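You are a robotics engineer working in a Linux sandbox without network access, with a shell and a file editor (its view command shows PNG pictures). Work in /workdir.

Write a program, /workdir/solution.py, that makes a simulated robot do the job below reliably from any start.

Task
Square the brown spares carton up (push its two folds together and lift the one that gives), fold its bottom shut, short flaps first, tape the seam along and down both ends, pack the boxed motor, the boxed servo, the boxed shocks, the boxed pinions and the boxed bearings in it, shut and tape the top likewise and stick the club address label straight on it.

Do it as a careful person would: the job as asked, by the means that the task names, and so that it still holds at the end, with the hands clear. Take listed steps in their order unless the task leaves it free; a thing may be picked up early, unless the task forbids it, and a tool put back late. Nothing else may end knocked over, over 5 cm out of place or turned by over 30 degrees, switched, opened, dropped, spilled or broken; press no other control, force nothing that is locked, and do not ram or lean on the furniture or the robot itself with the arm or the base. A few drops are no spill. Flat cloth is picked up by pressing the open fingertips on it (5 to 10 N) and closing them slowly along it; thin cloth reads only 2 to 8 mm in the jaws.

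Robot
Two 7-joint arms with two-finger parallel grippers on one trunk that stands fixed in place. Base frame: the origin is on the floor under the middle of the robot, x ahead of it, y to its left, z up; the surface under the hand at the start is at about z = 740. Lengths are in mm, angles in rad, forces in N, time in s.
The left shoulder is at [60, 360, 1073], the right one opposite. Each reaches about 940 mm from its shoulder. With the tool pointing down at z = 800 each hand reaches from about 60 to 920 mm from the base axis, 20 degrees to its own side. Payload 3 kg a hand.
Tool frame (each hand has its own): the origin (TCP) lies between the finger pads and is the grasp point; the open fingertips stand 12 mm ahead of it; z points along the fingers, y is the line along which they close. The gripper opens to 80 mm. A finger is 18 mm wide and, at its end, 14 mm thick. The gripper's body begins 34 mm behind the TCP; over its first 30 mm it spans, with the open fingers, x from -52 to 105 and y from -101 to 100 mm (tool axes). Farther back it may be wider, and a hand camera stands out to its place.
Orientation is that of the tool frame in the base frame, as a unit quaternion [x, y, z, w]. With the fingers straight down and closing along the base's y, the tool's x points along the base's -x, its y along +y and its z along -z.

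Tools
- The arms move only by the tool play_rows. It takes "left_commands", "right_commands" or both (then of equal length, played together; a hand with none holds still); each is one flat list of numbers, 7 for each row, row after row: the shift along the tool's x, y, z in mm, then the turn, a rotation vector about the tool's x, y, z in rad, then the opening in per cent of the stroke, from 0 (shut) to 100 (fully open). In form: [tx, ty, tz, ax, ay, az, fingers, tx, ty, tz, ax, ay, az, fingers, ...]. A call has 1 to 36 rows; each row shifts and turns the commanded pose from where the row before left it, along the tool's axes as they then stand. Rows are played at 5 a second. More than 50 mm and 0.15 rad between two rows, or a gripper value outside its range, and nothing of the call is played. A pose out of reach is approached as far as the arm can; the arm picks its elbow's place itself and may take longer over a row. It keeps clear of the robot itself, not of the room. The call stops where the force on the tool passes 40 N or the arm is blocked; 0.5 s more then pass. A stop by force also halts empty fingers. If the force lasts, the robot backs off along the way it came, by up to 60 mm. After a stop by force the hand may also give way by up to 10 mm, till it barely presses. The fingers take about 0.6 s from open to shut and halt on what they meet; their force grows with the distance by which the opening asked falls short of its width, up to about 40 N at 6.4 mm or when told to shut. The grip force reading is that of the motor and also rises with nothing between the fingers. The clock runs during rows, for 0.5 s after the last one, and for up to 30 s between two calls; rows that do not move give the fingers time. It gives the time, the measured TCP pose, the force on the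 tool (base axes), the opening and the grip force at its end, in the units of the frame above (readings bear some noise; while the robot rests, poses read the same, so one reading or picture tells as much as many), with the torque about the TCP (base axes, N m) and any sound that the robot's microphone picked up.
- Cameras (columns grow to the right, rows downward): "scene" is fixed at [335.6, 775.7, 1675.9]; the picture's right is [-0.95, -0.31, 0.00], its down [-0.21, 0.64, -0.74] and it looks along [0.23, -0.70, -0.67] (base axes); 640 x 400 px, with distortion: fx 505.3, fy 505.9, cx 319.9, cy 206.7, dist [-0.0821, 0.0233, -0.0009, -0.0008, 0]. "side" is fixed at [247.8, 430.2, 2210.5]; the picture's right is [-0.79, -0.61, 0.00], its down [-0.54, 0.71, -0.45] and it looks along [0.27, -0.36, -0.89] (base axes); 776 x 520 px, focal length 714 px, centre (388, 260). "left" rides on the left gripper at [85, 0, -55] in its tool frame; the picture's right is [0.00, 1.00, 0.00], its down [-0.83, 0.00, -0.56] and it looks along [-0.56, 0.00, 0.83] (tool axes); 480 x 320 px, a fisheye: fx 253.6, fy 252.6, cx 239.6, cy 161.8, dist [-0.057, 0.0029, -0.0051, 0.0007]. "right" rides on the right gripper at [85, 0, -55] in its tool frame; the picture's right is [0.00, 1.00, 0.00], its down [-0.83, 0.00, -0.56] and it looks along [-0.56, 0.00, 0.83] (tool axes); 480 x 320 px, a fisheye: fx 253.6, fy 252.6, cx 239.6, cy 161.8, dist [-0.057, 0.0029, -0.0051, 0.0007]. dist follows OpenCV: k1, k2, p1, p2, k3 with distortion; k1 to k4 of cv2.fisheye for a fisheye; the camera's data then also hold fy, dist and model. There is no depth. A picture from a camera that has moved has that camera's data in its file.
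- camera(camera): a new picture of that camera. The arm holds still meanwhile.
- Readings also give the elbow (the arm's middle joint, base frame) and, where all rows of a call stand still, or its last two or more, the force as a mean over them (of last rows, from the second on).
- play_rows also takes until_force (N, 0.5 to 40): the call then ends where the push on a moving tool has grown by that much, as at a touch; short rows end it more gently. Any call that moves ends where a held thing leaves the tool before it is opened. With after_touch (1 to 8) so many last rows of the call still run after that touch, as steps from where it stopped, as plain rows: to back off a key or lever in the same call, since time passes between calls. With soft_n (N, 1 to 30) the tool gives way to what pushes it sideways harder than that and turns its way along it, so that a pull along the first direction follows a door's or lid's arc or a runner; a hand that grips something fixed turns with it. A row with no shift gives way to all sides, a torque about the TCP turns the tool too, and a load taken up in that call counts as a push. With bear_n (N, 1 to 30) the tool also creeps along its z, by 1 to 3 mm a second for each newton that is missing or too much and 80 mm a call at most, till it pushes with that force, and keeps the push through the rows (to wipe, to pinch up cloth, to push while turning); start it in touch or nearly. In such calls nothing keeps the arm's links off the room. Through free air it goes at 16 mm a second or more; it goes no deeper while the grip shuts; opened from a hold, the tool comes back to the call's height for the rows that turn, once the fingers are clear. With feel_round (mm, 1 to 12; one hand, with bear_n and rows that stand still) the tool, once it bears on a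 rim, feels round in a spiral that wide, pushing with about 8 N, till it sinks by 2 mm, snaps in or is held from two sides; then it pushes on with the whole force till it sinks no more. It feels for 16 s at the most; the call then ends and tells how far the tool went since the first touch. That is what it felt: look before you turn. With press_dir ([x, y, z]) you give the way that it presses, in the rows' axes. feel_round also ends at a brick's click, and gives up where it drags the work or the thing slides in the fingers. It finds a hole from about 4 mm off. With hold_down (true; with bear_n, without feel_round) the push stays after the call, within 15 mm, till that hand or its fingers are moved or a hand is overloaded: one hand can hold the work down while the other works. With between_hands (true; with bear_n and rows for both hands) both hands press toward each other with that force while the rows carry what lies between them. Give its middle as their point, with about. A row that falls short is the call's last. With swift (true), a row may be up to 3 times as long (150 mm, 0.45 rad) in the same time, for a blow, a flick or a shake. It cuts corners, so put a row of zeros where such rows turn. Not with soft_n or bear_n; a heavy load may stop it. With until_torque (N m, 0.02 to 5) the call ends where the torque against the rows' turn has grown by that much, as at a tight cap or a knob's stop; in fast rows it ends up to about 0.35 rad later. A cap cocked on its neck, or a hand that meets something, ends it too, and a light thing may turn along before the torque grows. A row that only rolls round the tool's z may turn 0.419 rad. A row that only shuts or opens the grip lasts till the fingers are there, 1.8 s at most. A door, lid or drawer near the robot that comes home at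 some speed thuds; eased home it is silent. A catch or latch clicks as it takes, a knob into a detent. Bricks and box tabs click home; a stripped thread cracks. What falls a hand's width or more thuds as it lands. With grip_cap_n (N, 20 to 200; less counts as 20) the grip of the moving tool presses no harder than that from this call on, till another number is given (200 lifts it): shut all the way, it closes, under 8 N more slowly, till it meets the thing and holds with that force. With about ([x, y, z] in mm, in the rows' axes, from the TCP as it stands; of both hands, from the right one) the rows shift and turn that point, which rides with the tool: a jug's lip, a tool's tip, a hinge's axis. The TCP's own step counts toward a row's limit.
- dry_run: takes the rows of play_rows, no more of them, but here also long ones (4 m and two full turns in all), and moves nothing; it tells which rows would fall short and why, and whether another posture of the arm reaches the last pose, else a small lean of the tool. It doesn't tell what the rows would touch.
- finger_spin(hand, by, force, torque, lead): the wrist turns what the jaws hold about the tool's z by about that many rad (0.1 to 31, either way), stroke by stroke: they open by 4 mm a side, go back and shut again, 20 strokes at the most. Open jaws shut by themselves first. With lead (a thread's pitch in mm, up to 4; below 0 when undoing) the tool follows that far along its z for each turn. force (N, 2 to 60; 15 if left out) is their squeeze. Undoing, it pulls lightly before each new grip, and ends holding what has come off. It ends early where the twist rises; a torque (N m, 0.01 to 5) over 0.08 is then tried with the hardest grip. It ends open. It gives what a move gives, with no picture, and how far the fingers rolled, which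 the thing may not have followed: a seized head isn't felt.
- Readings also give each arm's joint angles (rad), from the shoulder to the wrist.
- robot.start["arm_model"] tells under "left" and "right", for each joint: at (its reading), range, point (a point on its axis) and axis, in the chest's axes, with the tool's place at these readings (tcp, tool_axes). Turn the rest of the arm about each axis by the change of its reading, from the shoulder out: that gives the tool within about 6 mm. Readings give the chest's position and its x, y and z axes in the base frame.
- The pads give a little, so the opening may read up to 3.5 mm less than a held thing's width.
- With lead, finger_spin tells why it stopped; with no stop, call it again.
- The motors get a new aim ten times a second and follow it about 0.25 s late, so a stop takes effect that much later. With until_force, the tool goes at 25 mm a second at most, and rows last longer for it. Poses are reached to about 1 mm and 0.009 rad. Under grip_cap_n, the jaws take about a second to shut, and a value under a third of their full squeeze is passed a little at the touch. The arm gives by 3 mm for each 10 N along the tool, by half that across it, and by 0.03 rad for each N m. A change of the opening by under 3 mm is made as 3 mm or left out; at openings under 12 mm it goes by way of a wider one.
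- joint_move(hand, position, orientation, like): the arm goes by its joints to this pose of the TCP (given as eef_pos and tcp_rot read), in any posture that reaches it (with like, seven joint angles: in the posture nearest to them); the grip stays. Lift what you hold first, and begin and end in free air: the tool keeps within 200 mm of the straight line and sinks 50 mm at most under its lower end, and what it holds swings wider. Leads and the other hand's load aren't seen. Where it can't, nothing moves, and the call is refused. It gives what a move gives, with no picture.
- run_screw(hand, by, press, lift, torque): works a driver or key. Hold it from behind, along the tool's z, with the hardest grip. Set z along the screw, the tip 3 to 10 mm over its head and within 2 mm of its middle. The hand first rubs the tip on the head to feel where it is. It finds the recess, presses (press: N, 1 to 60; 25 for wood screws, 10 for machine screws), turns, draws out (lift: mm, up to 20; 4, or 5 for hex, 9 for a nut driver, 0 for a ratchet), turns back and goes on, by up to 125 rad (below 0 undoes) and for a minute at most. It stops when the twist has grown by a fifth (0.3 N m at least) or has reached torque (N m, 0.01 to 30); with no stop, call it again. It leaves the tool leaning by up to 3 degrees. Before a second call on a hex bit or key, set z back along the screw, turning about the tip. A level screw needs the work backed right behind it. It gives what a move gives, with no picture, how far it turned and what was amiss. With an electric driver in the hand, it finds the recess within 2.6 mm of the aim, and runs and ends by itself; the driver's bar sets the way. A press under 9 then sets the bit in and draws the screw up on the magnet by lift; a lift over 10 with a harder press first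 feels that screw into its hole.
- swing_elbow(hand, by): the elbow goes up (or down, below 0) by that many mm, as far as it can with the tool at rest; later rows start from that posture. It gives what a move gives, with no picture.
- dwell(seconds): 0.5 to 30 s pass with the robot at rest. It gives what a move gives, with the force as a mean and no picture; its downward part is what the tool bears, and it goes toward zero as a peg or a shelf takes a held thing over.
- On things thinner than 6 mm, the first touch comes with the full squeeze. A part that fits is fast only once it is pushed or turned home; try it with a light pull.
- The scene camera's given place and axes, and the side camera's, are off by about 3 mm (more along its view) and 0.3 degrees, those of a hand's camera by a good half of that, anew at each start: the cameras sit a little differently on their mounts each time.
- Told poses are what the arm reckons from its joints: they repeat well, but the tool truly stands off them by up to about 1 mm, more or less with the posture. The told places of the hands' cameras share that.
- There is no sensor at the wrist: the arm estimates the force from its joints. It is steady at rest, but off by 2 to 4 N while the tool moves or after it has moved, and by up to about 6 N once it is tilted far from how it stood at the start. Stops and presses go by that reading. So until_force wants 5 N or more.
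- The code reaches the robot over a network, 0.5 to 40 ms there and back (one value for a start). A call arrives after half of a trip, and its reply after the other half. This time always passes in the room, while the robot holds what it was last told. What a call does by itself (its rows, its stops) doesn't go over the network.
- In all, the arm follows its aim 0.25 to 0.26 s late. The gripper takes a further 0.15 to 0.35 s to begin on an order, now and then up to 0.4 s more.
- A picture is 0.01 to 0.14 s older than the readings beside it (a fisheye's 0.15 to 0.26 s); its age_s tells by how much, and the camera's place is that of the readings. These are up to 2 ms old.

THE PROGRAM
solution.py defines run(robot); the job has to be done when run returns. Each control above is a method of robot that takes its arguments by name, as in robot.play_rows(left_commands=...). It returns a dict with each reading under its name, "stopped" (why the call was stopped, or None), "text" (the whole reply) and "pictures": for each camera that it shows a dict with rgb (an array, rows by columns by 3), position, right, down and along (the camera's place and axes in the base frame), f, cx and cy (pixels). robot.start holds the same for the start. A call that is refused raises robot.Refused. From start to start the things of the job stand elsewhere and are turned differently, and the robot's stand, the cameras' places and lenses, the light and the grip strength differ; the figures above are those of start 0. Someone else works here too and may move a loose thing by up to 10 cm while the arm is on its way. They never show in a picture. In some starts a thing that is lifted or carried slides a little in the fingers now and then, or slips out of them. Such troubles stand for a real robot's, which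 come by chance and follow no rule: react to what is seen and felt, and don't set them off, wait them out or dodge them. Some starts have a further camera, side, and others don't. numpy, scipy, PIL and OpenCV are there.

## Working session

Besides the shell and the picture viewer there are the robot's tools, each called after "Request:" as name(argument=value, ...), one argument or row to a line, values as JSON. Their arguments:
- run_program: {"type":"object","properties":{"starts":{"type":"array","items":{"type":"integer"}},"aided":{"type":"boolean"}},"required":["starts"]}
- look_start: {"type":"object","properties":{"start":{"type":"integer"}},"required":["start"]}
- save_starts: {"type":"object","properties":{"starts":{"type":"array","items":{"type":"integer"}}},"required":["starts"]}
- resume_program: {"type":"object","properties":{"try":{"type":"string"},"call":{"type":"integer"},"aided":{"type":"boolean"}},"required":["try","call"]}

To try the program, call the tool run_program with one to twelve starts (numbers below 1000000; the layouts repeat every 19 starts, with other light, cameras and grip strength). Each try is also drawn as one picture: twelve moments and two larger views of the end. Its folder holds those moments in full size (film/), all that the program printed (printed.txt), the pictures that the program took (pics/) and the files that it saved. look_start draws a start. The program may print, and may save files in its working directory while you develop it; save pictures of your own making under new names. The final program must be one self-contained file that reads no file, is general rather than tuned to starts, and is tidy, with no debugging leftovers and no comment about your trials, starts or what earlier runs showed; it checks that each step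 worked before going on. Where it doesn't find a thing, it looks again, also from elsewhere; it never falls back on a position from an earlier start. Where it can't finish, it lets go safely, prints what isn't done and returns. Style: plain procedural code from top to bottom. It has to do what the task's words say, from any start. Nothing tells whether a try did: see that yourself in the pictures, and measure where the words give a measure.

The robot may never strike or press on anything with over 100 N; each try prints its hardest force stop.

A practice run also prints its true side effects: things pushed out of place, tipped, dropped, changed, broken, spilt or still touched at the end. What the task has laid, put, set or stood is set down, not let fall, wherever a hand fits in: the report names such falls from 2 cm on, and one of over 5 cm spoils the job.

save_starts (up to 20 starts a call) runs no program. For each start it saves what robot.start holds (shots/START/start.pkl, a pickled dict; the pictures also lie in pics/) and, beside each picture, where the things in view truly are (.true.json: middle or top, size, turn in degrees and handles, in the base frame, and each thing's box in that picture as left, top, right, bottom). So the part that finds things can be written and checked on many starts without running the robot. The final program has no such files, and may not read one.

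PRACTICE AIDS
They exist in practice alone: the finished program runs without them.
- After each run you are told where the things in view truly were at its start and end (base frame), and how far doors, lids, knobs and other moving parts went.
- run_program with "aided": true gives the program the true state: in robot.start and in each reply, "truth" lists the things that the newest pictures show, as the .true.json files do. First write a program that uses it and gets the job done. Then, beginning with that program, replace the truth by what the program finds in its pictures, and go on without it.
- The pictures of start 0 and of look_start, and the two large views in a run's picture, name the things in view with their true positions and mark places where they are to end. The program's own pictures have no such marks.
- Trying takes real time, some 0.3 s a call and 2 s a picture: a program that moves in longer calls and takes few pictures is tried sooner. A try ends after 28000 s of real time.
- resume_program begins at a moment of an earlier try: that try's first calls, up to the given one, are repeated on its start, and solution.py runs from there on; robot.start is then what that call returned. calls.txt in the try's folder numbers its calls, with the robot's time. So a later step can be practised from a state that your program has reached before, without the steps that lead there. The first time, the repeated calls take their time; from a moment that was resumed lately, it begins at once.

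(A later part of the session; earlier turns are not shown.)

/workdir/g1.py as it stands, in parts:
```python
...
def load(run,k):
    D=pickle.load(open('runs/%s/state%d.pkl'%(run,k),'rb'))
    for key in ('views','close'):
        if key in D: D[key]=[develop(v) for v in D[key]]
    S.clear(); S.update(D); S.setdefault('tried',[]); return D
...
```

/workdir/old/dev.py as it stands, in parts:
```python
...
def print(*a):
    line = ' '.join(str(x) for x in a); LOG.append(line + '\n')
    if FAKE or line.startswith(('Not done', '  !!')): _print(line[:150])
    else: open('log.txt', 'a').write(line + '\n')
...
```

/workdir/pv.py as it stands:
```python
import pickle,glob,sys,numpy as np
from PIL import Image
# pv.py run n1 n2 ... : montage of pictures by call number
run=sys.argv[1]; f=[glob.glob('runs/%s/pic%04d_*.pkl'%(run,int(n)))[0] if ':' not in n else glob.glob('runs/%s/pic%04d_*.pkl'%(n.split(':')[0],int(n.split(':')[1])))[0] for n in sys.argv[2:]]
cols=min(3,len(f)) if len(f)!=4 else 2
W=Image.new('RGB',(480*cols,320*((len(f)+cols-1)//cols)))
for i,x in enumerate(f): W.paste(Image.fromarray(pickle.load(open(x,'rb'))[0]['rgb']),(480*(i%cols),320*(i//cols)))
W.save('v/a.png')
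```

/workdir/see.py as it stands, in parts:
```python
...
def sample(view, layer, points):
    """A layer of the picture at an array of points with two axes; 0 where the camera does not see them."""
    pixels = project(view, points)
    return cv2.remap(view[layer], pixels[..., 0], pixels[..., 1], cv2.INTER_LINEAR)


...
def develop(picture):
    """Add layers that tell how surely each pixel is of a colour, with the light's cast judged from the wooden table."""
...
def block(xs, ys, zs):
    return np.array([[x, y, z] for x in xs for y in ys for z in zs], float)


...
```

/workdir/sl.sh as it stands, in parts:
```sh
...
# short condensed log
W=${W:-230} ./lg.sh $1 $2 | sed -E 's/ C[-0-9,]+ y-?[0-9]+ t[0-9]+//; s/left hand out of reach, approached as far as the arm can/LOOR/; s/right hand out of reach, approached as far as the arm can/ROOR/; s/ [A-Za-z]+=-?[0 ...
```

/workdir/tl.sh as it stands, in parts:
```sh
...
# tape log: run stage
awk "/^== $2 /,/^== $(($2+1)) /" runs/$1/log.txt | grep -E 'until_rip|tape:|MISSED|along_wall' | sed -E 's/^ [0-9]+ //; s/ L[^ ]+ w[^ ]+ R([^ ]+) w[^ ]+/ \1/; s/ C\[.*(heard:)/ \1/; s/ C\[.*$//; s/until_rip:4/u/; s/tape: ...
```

View /workdir/runs/086_start123/film.png

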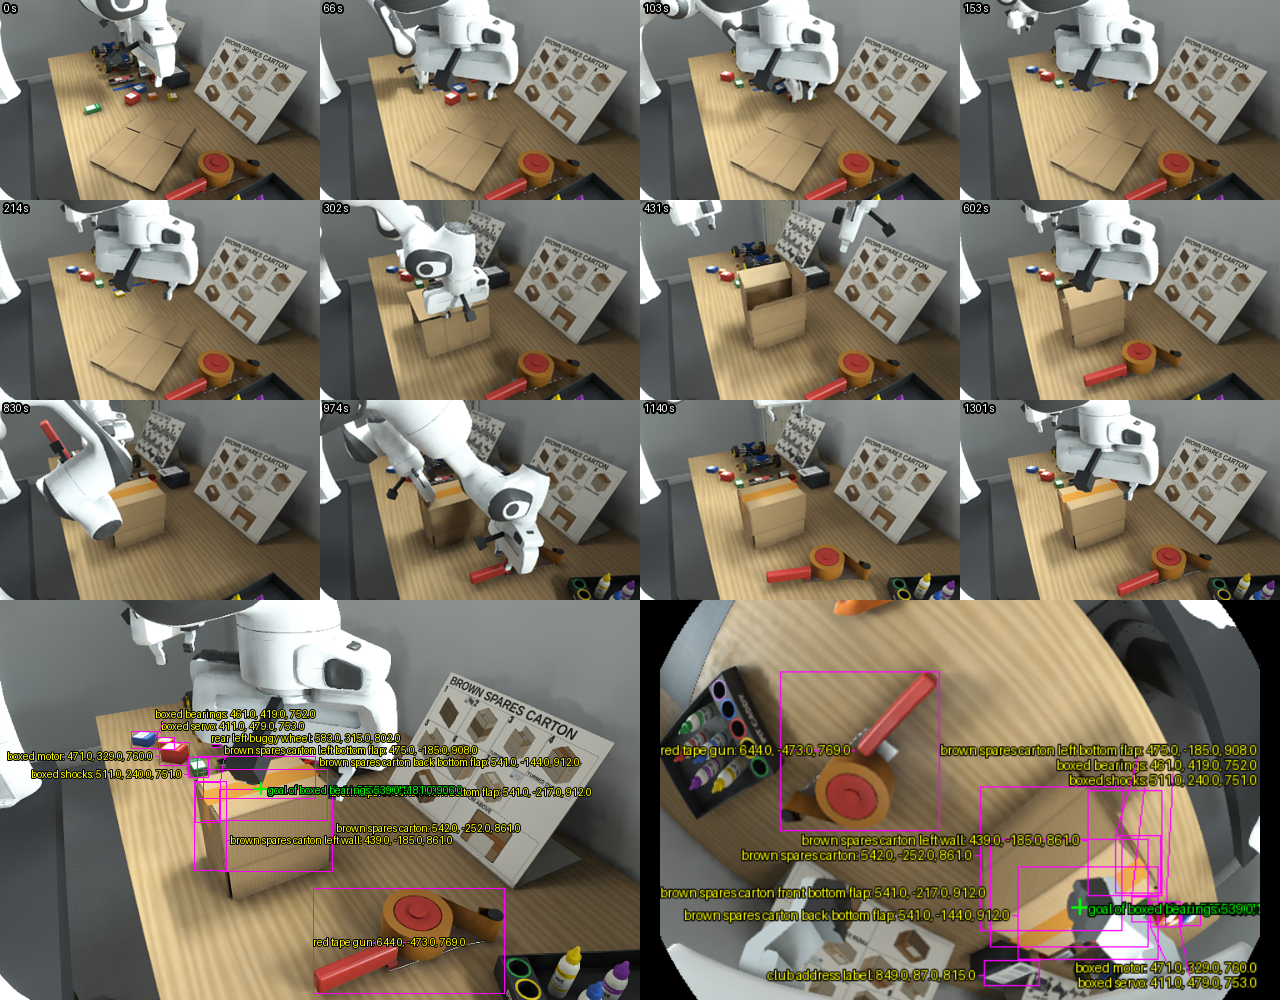

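```bash
cd /workdir && grep 'tape share' runs/086_start*/log.txt | sed 's/runs.086_start//; s/.log.txt:. tape share//' | tr '\n' ' '; echo; awk '($1>=248 && $1<=257)||($1>=300 && $1<=306)||($1>=412 && $1<=445)||($1>=474 && $1<=482)' runs/086_start123/log.txt | sed -E 's/ C\[.*t[0-9]+//; s/ [A-Za-z]+=-?[0-9]+//g; s/ L[^ ]+ w[0-9.]+ R/ R/; s/until_rip:4/u/' | cut -c1-90; python3 - <<'E'
import pickle,glob
last=None
for f in sorted(glob.glob('runs/086_start123/pic*.pkl')):
    T=pickle.load(open(f,'rb'))[1]
    s=[(k,T[k]['centre'][:2],T[k]['yaw']) for k in T if 'caddy' in k]
    if s!=last: print(f[-20:],s, [(T[k]['size']) for k in T if 'caddy' in k]); last=s
E
```

```text
114 [1.0, 1.0] 114 [0.0, 0.39] 114 [1.0, 1.0] 116 [1.0, 1.0] 116 [0.0, 0.36] 116 [1.0, 1.0] 119 [1.0, 1.0] 119 [0.0, 0.27] 119 [0.99, 1.0] 120 [1.0, 1.0] 120 [0.0, 0.3] 120 [1.0, 1.0] 120 [0.37, 0.37] 121 [1.0, 1.0] 121 [0.0, 0.27] 121 [1.0, 1.0] 121 [0.45, 0.37] 123 [0.0, 0.05] 123 [0.0, 0.04] 123 [0.0, 0.02] 123 [0.46, 1.0] 123 [0.48, 1.0] 123 [0.28, 1.0] 123 [0.58, 1.0] 123 [0.49, 1.0] 123 [0.39, 1.0] 123 [0.96, 1.0] 123 [0.62, 1.0] 123 [0.3, 1.0] 123 [0.49, 1.0] 123 [0.59, 1.0] 124 [0.01, 0.01] 124 [1.0, 0.99] 124 [0.0, 0.27] 124 [1.0, 0.99] 124 [0.5, 0.4] 126 [0.0, 0.02] 126 [0.96, 1.0] 126 [0.85, 1.0] 126 [0.98, 0.94] 126 [0.75, 0.99] 126 [0.7, 0.98] 128 [0.01, 0.0] 128 [1.0, 1.0] 128 [0.01, 0.32] 128 [1.0, 1.0] 128 [0.46, 0.38] 130 [1.0, 1.0] 130 [0.0, 0.29] 130 [0.99, 1.0] 130 [0.4, 0.36] 
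 248 hold_shut:8 R0,0,-1 w80.1 
 249 hold_shut:8 R0,0,-1 w80.1 
 250 hold_shut:8 R0,0,-1 w80.1 
 251 take_gun:5 R0,0,-2 w44.1 
 252 take_gun:6 R0,0,-1 w44.1 
 253 take_gun:7 R1,0,0 w44.1 
 254 take_gun:8 R-1,0,0 w44.1 
 255 take_gun:9 R-1,1,0 w21.9 
 256 take_gun:10 R1,0,-2 w0.0 !! stopped in row 10 (right hand): the held thing left the t
 257 draw_back:4 R1,0,-1 w50.1 
 300 hold_shut:8 R-1,0,-2 w80.1 
 301 hold_shut:8 R-1,0,-1 w80.1 
 302 hold_shut:8 R-1,0,-1 w80.1 
 303 hold_shut:8 R0,0,-1 w80.1 
 304 take_gun:5 R0,0,-1 w44.1 
 305 take_gun:6 R0,0,-1 w44.1 
 306 take_gun:7 R0,0,-1 w44.1 
 412 u R-6,-2,-3 w22.2 
 413 u R-4,-1,-3 w22.2 
 414 u R-6,-1,-4 w22.2 heard: rip
 415 tape:33 R0,-2,-4 w22.2 
 416 tape:34 R-2,0,-4 w22.2 
 417 tape:35 R1,-2,-4 w22.2 
 418 tape:36 R0,0,-6 w21.9 
 419 tape:37 R0,-1,-6 w21.9 
 420 tape:38 R0,0,-4 w21.9 
 421 put_gun:2 R-1,-1,-3 w21.9 heard: snap
 422 put_gun:3 R-1,-2,-1 w26.1 heard: thud
 423 put_gun:4 R0,2,17 w51.6 
 424 put_gun:5 R1,1,2 w21.9 
 425 put_gun:6 R0,0,0 w44.1 
 426 put_gun:7 R1,-2,0 w44.1 
 427 put_gun:8 R0,0,0 w44.1 
 428 lift_hands:3 R1,-1,-1 w44.1 
 429 find_carton:7 R0,0,0 w80.1 
 430 find_carton:8 R0,0,0 w80.1 
 433 rest:6 R0,-1,-2 w80.1 
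 434 posture:3 R0,-1,-1 w80.1 
 435 gun_at_hand:4 R0,1,0 w80.1 
 436 gun_at_hand:5 R-1,0,-1 w80.1 
 438 hover:7 R1,0,-1 w0.0 
 439 hover:8 R-1,0,-2 w0.0 
 440 drag:2 R0,-1,0 w0.0 
 441 drag:3 R0,-2,0 w0.0 !! stopped in row 10 (right hand): the force on the tool changed 
 442 drag:5 R1,-2,0 w0.0 !! stopped in row 5 (right hand): the force on the tool passed it
 443 draw_back:4 R1,-2,0 w0.0 
 444 draw_back:6 R0,-2,-3 w0.0 
 445 lift_hands:3 R-1,-1,-2 w0.0 
 474 hold_shut:8 R0,0,-1 w80.1 
 475 hold_shut:8 R-1,0,-1 w80.1 
 476 take_gun:5 R0,-1,-1 w44.1 
 477 take_gun:6 R0,0,0 w44.1 
 478 take_gun:7 R0,-2,0 w44.1 
 479 take_gun:8 R1,0,-1 w44.1 
 480 take_gun:9 R1,0,-1 w21.9 
 481 take_gun:10 R0,-1,-2 w0.0 !! stopped in row 8 (right hand): the held thing left the t
 482 draw_back:4 R0,-1,-2 w50.1 
123/pic0004_left.pkl [] []
23/pic0229_right.pkl [('pit caddy', [688.0, -688.0], -90.0)] [[184.0, 274.0, 40.0]]
123/pic0449_left.pkl [('pit caddy', [829.0, -719.0], -116.0)] [[184.0, 274.0, 40.0]]
```

```bash
cd /workdir && ls runs/086_start123/pic03* runs/086_start123/pic04* | xargs -n1 basename | tr '\n' ' '; python3 pv.py 086_start123 $(ls runs/086_start123/pic03*left.pkl | tail -1 | sed 's/.*pic0//; s/_.*//') 431 432 229 437 $(ls runs/086_start123/pic04[5-9]*right.pkl | sed -n 2p | sed 's/.*pic0//; s/_.*//')
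```

```text
pic0361_left.pkl pic0362_right.pkl pic0367_right.pkl pic0431_left.pkl pic0432_right.pkl pic0437_right.pkl pic0449_left.pkl pic0450_right.pkl pic0454_right.pkl pic0465_left.pkl pic0466_right.pkl pic0470_right.pkl pic0488_left.pkl pic0489_right.pkl pic0493_right.pkl 
```

View /workdir/v/a.png

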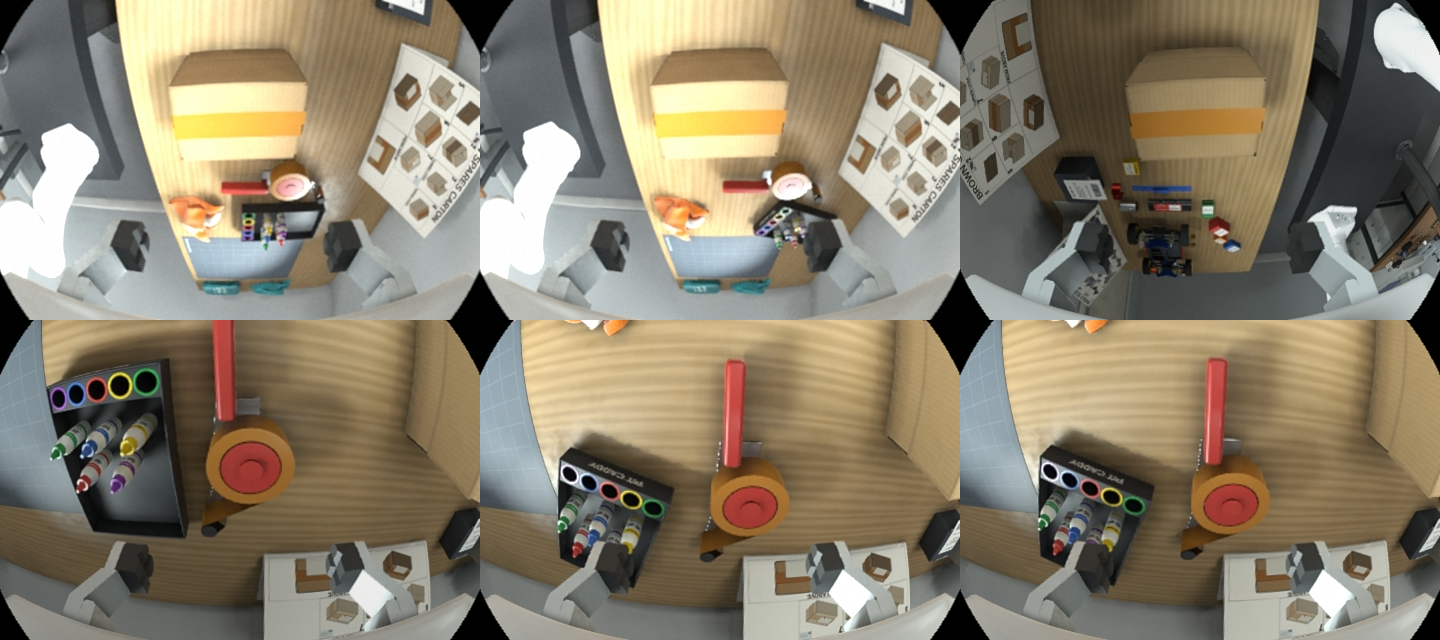

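```bash
cd /workdir && sed -n '353,359p;419,427p' runs/086_start123/calls.txt | tr '\n' ';'; ls runs/086_start123/film; awk '($1>=348 && $1<=358)' runs/086_start123/log.txt | sed -E 's/ C\[.*t[0-9]+//; s/ [A-Za-z]+=-?[0-9]+//g; s/ L[^ ]+ w[0-9.]+ R/ R/; s/until_rip:4/u/' | cut -c1-90; grep -h 'put_gun:[345]' runs/086_start*/log.txt | sed -E 's/ C\[.*t[0-9]+//; s/ [A-Za-z]+=-?[0-9]+//g; s/ L[^ ]+ w[0-9.]+ R/ R/; s/^ [0-9]+ put_gun//' | paste - - - | cut -c1-110
```

```text
353 728.8 s play_rows;354 732.5 s play_rows;355 734.6 s play_rows;356 735.4 s play_rows;357 736.9 s play_rows;358 737.6 s play_rows;359 740.6 s play_rows;419 829.1 s play_rows;420 830.2 s play_rows;421 831.8 s play_rows;422 833.5 s play_rows;423 835.3 s play_rows;424 839.0 s play_rows;425 841.1 s play_rows;426 841.9 s play_rows;427 843.6 s play_rows;00_0s.png
01_66s.png
02_103s.png
03_153s.png
04_214s.png
05_302s.png
06_431s.png
07_602s.png
08_830s.png
09_974s.png
10_1140s.png
11_1301s.png
 348 tape:36 R0,-1,-4 w21.9 
 349 tape:37 R-1,0,-4 w21.9 
 350 tape:38 R-1,-1,-5 w21.9 
 351 put_gun:2 R1,-1,-5 w21.9 heard: snap
 352 put_gun:3 R0,-1,-4 w21.9 
 353 put_gun:4 R0,-1,-4 w21.9 
 354 put_gun:5 R-2,-2,-2 w21.9 
 355 put_gun:6 R-1,-1,0 w44.1 
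 356 put_gun:7 R0,-1,-1 w44.1 
 357 put_gun:8 R-1,-1,-1 w44.1 
 358 lift_hands:3 R-1,0,-1 w44.1 
:3 R-2,-3,-6 w21.8 	:4 R-2,-2,-5 w21.8 	:5 R-2,0,-1 w21.8 
:3 R-2,-2,-5 w21.8 	:4 R-1,-2,-5 w21.8 	:5 R-2,2,-1 w21.8 
:3 R0,4,-4 w21.9 	:4 R1,3,-3 w21.9 	:5 R0,1,-3 w21.9 
:3 R1,6,-1 w21.9 	:4 R0,4,-3 w21.9 	:5 R-1,1,-1 w21.9 
:3 R0,1,-6 w21.9 	:4 R-2,2,-5 w21.9 	:5 R-2,2,-1 w21.9 
:3 R1,1,-7 w21.9 	:4 R-2,2,-5 w21.9 	:5 R1,1,-3 w21.9 
:3 R0,-3,-7 w21.8 	:4 R1,-3,-4 w21.8 	:5 R0,1,-1 w21.8 
:3 R-2,-2,-8 w21.8 	:4 R2,-3,-6 w21.8 	:5 R2,0,-2 w21.8 
:3 R-3,2,-7 w21.8 	:4 R0,2,-7 w21.8 	:5 R0,0,-4 w21.8 
:3 R-2,2,-7 w21.8 	:4 R-1,3,-7 w21.8 	:5 R-1,0,-6 w21.8 
:3 R0,-1,-4 w21.9 	:4 R0,-1,-4 w21.9 	:5 R-2,-2,-2 w21.9 
:3 R-1,-2,-1 w26.1 heard: thud	:4 R0,2,17 w51.6 	:5 R1,1,2 w21.9 
:3 R0,0,-4 w21.9 	:4 R-1,-2,-4 w21.9 	:5 R0,0,-2 w21.9 
:3 R-2,-6,-3 w22.0 	:4 R0,-4,-1 w22.0 	:5 R0,-4,0 w22.0 
:3 R-2,-3,-1 w22.0 	:4 R-2,-3,-2 w22.0 	:5 R-1,-2,1 w22.0 
:3 R-2,2,-5 w22.0 	:4 R-2,0,-2 w22.0 	:5 R-1,2,5 w22.0 
:3 R-1,3,11 w22.1 	:4 R-3,3,3 w35.8 	:5 R1,1,5 w22.0 
:3 R-2,3,-4 w22.0 	:4 R-2,0,-3 w22.0 	:5 R1,2,2 w22.0 
:3 R6,2,3 w21.8 	:4 R4,3,2 w21.8 	:5 R0,1,2 w21.8 
:3 R7,0,2 w21.8 	:4 R5,3,3 w21.8 	:5 R0,2,3 w21.8 
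:3 R4,-2,-1 w21.9 	:4 R2,-1,-1 w21.9 	:5 R0,-1,0 w21.9 
:3 R2,-1,-1 w21.9 	:4 R0,-1,-4 w21.9 	:5 R0,1,4 w21.9 
```

```bash
cd /workdir && awk '($1>=276 && $1<=312)' runs/086_start126/log.txt | sed -E 's/ [A-Za-z]+=-?[0-9]+//g; s/ w[0-9.]+ R/ R/; s/until_rip:4/u/' | cut -c1-90 | tail -30; python3 - <<'E'
exec(open('base.py').read()); exec(open('see.py').read())
import pickle
for f,top in (('runs/086_start123/pic0361_left.pkl',(540,-178,915)),('runs/086_start123/pic0362_right.pkl',(540,-178,915))):
    p=pickle.load(open(f,'rb'))[0]; v=develop(p)
    rgb=np.exp(v['light'])-10; hsv=cv2.cvtColor(rgb.astype(np.float32),cv2.COLOR_RGB2HSV)
    for i in range(3): v['c%d'%i]=np.ascontiguousarray(hsv[...,i])
    for dy in (0,45):
        pts=np.array(top,float)+block(range(-90,91,30),(dy,),(0,))
        print(dy,[np.round(sample(v,'c%d'%i,pts[None])[0],2).tolist() for i in range(2)])
E
```

```text
 283 hold_shut:8 L-1,1,-2 R1,0,1 w80.0 C[564,-183,861] y2 t90 
 284 hold_shut:8 L-1,1,13 R1,1,1 w80.0 C[564,-184,861] y2 t90 
 285 take_gun:5 L-1,1,13 R-1,3,-1 w44.0 C[564,-184,861] y2 t90 
 286 take_gun:6 L-1,1,13 R2,4,2 w44.0 C[564,-184,861] y2 t90 
 287 take_gun:7 L-1,1,13 R1,2,1 w44.0 C[564,-184,861] y2 t90 
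 288 take_gun:8 L-1,2,14 R0,0,-1 w43.9 C[564,-184,861] y2 t90 
 289 take_gun:9 L0,1,13 R2,3,3 w22.0 C[564,-184,861] y2 t90 
 290 take_gun:10 L-1,2,13 R-2,2,-3 w22.0 C[564,-184,861] y2 t90 
 291 take_gun:11 L-1,2,13 R0,2,0 w25.0 C[564,-184,861] y2 t90 
 292 tape:8 L-1,1,14 R-3,2,-3 w22.0 C[564,-184,861] y2 t90 
 293 tape:9 L-7,6,15 R2,-5,-3 w22.1 C[568,-168,861] y11 t90 
 294 u L-6,6,15 R3,-3,-5 w22.1 C[568,-165,861] y12 t90 
 295 u L-4,5,14 R2,-2,-4 w22.2 C[570,-162,861] y14 t90 
 296 u L-4,5,14 R2,-2,-2 w22.2 C[570,-162,861] y14 t90 
 297 u L-3,5,14 R-1,0,-4 w22.2 C[571,-161,861] y15 t90 
 298 u L-4,5,14 R2,-3,-2 w22.2 C[571,-161,861] y15 t90 
 299 u L-4,5,15 R1,-3,-4 w22.2 C[572,-159,861] y15 t90 
 300 u L-4,5,14 R2,-4,0 w22.2 C[572,-159,861] y16 t90 
 301 u L-3,4,14 R-2,-3,-3 w22.2 C[572,-158,861] y16 t90 
 302 u L-3,4,14 R1,-2,-2 w22.2 C[572,-158,861] y16 t90 
 303 draw_back:6 L0,0,-2 R-3,2,-4 w22.2 C[572,-155,861] y18 t90 
 304 lift_hands:3 L1,1,-2 R-2,2,-4 w22.2 C[572,-155,861] y18 t90 
 305 put_gun:2 L1,1,-2 R-2,2,-3 w22.2 C[572,-155,861] y18 t90 
 306 put_gun:3 L1,1,-3 R-1,3,11 w22.1 C[572,-155,861] y18 t90 
 307 put_gun:4 L1,1,-2 R-3,3,3 w35.8 C[572,-155,861] y18 t90 
 308 put_gun:5 L1,0,-2 R1,1,5 w22.0 C[572,-155,861] y18 t90 
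 309 put_gun:6 L1,0,-3 R-1,2,1 w44.0 C[572,-155,861] y18 t90 
 310 put_gun:7 L1,0,-3 R1,1,0 w44.0 C[572,-155,861] y18 t90 
 311 put_gun:8 L1,0,-3 R1,4,-1 w44.0 C[572,-155,861] y18 t90 
 312 lift_hands:3 L0,0,-3 R-1,1,1 w44.0 C[572,-155,861] y18 t90 
0 [[52.45000076293945, 50.91999816894531, 48.20000076293945, 44.70000076293945, 41.09000015258789, 37.18000030517578, 32.689998626708984], [0.5899999737739563, 0.6100000143051147, 0.6299999952316284, 0.6399999856948853, 0.6499999761581421, 0.6600000262260437, 0.6600000262260437]]
45 [[52.68000030517578, 53.54999923706055, 53.11000061035156, 54.34000015258789, 47.86000061035156, 37.290000915527344, 34.72999954223633], [0.1899999976158142, 0.1899999976158142, 0.2199999988079071, 0.25, 0.2800000011920929, 0.3400000035762787, 0.3499999940395355]]
0 [[33.36000061035156, 33.84000015258789, 33.939998626708984, 33.86000061035156, 33.31999969482422, 32.77000045776367, 32.599998474121094], [0.6399999856948853, 0.6600000262260437, 0.6800000071525574, 0.6899999976158142, 0.6899999976158142, 0.6899999976158142, 0.7200000286102295]]
45 [[35.369998931884766, 35.560001373291016, 35.63999938964844, 35.650001525878906, 35.90999984741211, 35.72999954223633, 34.040000915527344], [0.3199999928474426, 0.33000001311302185, 0.33000001311302185, 0.33000001311302185, 0.33000001311302185, 0.3400000035762787, 0.3499999940395355]]
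```

```bash
cd /workdir && python3 - <<'E'
import pickle,glob
for s in (119,121):
    last=None; prev=None
    for f in sorted(glob.glob('runs/086_start%d/pic*.pkl'%s)):
        T=pickle.load(open(f,'rb'))[1]
        v=[T[k].get('now') for k in T if k=='rear left buggy wheel']
        if v!=last: print(s,prev,f[-18:],v); last=v
        prev=f[-18:]
E
grep '^==' runs/086_start119/log.txt runs/086_start121/log.txt | cut -d: -f2 | awk '{printf "%s:%s ", $2, $(NF-1)}'
```

```text
119 None 9/pic0004_left.pkl [-0.0]
119 9/pic0401_left.pkl 9/pic0415_left.pkl [5.7]
121 None 1/pic0004_left.pkl [-0.0]
121 1/pic0352_left.pkl 1/pic0367_left.pkl [1.9]
0:0 1:10 2:83 3:129 4:154 5:165 6:193 7:268 8:282 9:326 10:457 11:487 12:562 0:0 1:10 2:110 3:147 4:172 5:183 6:211 7:286 8:300 9:328 10:431 11:460 12:533 
```

```bash
cd /workdir && awk '/^ 39[6-9] |^ 40[0-9] |^ 41[0-3] /,/^ 414 /' runs/086_start119/log.txt | head -24 | sed -E 's/ C\[.*t[0-9]+//; s/ [A-Za-z]+=-?[0-9]+//g; s/ R[^ ]+ w[0-9.]+//' | cut -c1-100; awk '/^ 35[0-9] /,/^ 362 /' runs/086_start121/log.txt | head -16| sed -E 's/ C\[.*t[0-9]+//; s/ [A-Za-z]+=-?[0-9]+//g; s/ R[^ ]+ w[0-9.]+//' | cut -c1-100
```

```text
 396 rest:6 L-1,2,1 w80.0 
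 397 posture:3 L0,0,1 w80.0 
 398 look_at_box:7 L0,1,1 w80.0 
 399 look_at_box:8 L-1,1,1 w80.0 
 400 look_at_box:10 L-1,1,1 w80.0 
* boxed shocks [450. 370.] 0 0.95 () err (array([0., 0.]), 0)
* hover pick left [450. 370. 758.] tilt 0 cam 0 clash 0
 402 hover:8 L-2,0,1 w80.0 
 403 pick:5 L-3,-5,2 w80.0 
 404 pick:6 L-4,-3,2 w65.4 
 405 pick:8 L0,0,-1 w65.4 
 406 pick:9 L-2,-1,-1 w65.4 
 407 put:2 L-2,1,-2 w65.4 
 408 put:3 L-2,0,0 w65.4 
 409 put:6 L-1,0,0 w65.4 
 410 put:7 L-2,0,1 w74.4 
 411 put:8 L0,1,-1 w74.4 
 412 lift_hands:3 L-2,0,1 w74.4 
 413 find_carton:7 L-1,-1,-1 w80.0 
 414 find_carton:8 L-1,1,0 w80.0 
 350 look_at_box:8 L2,1,0 w79.9 
 351 look_at_box:10 L1,1,0 w79.9 
* boxed servo [457. 262.] 44 0.87 () err (array([-2., -2.]), -1)
* hover pick left [457. 262. 767.] tilt 0 cam 44 clash 0
 353 hover:7 L0,1,0 w73.6 
 354 hover:8 L0,0,-2 w73.6  
 355 pick:5 L0,-3,4 w73.6  
 356 pick:6 L-1,-3,6 w55.4  
 357 pick:8 L0,0,-2 w55.4  
 358 pick:9 L1,-1,-4 w55.4 
 359 put:2 L1,0,-1 w55.4 
 360 put:3 L1,1,-1 w55.4 
 361 put:6 L0,1,0 w55.4 
 362 put:7 L1,1,1 w64.4 
```

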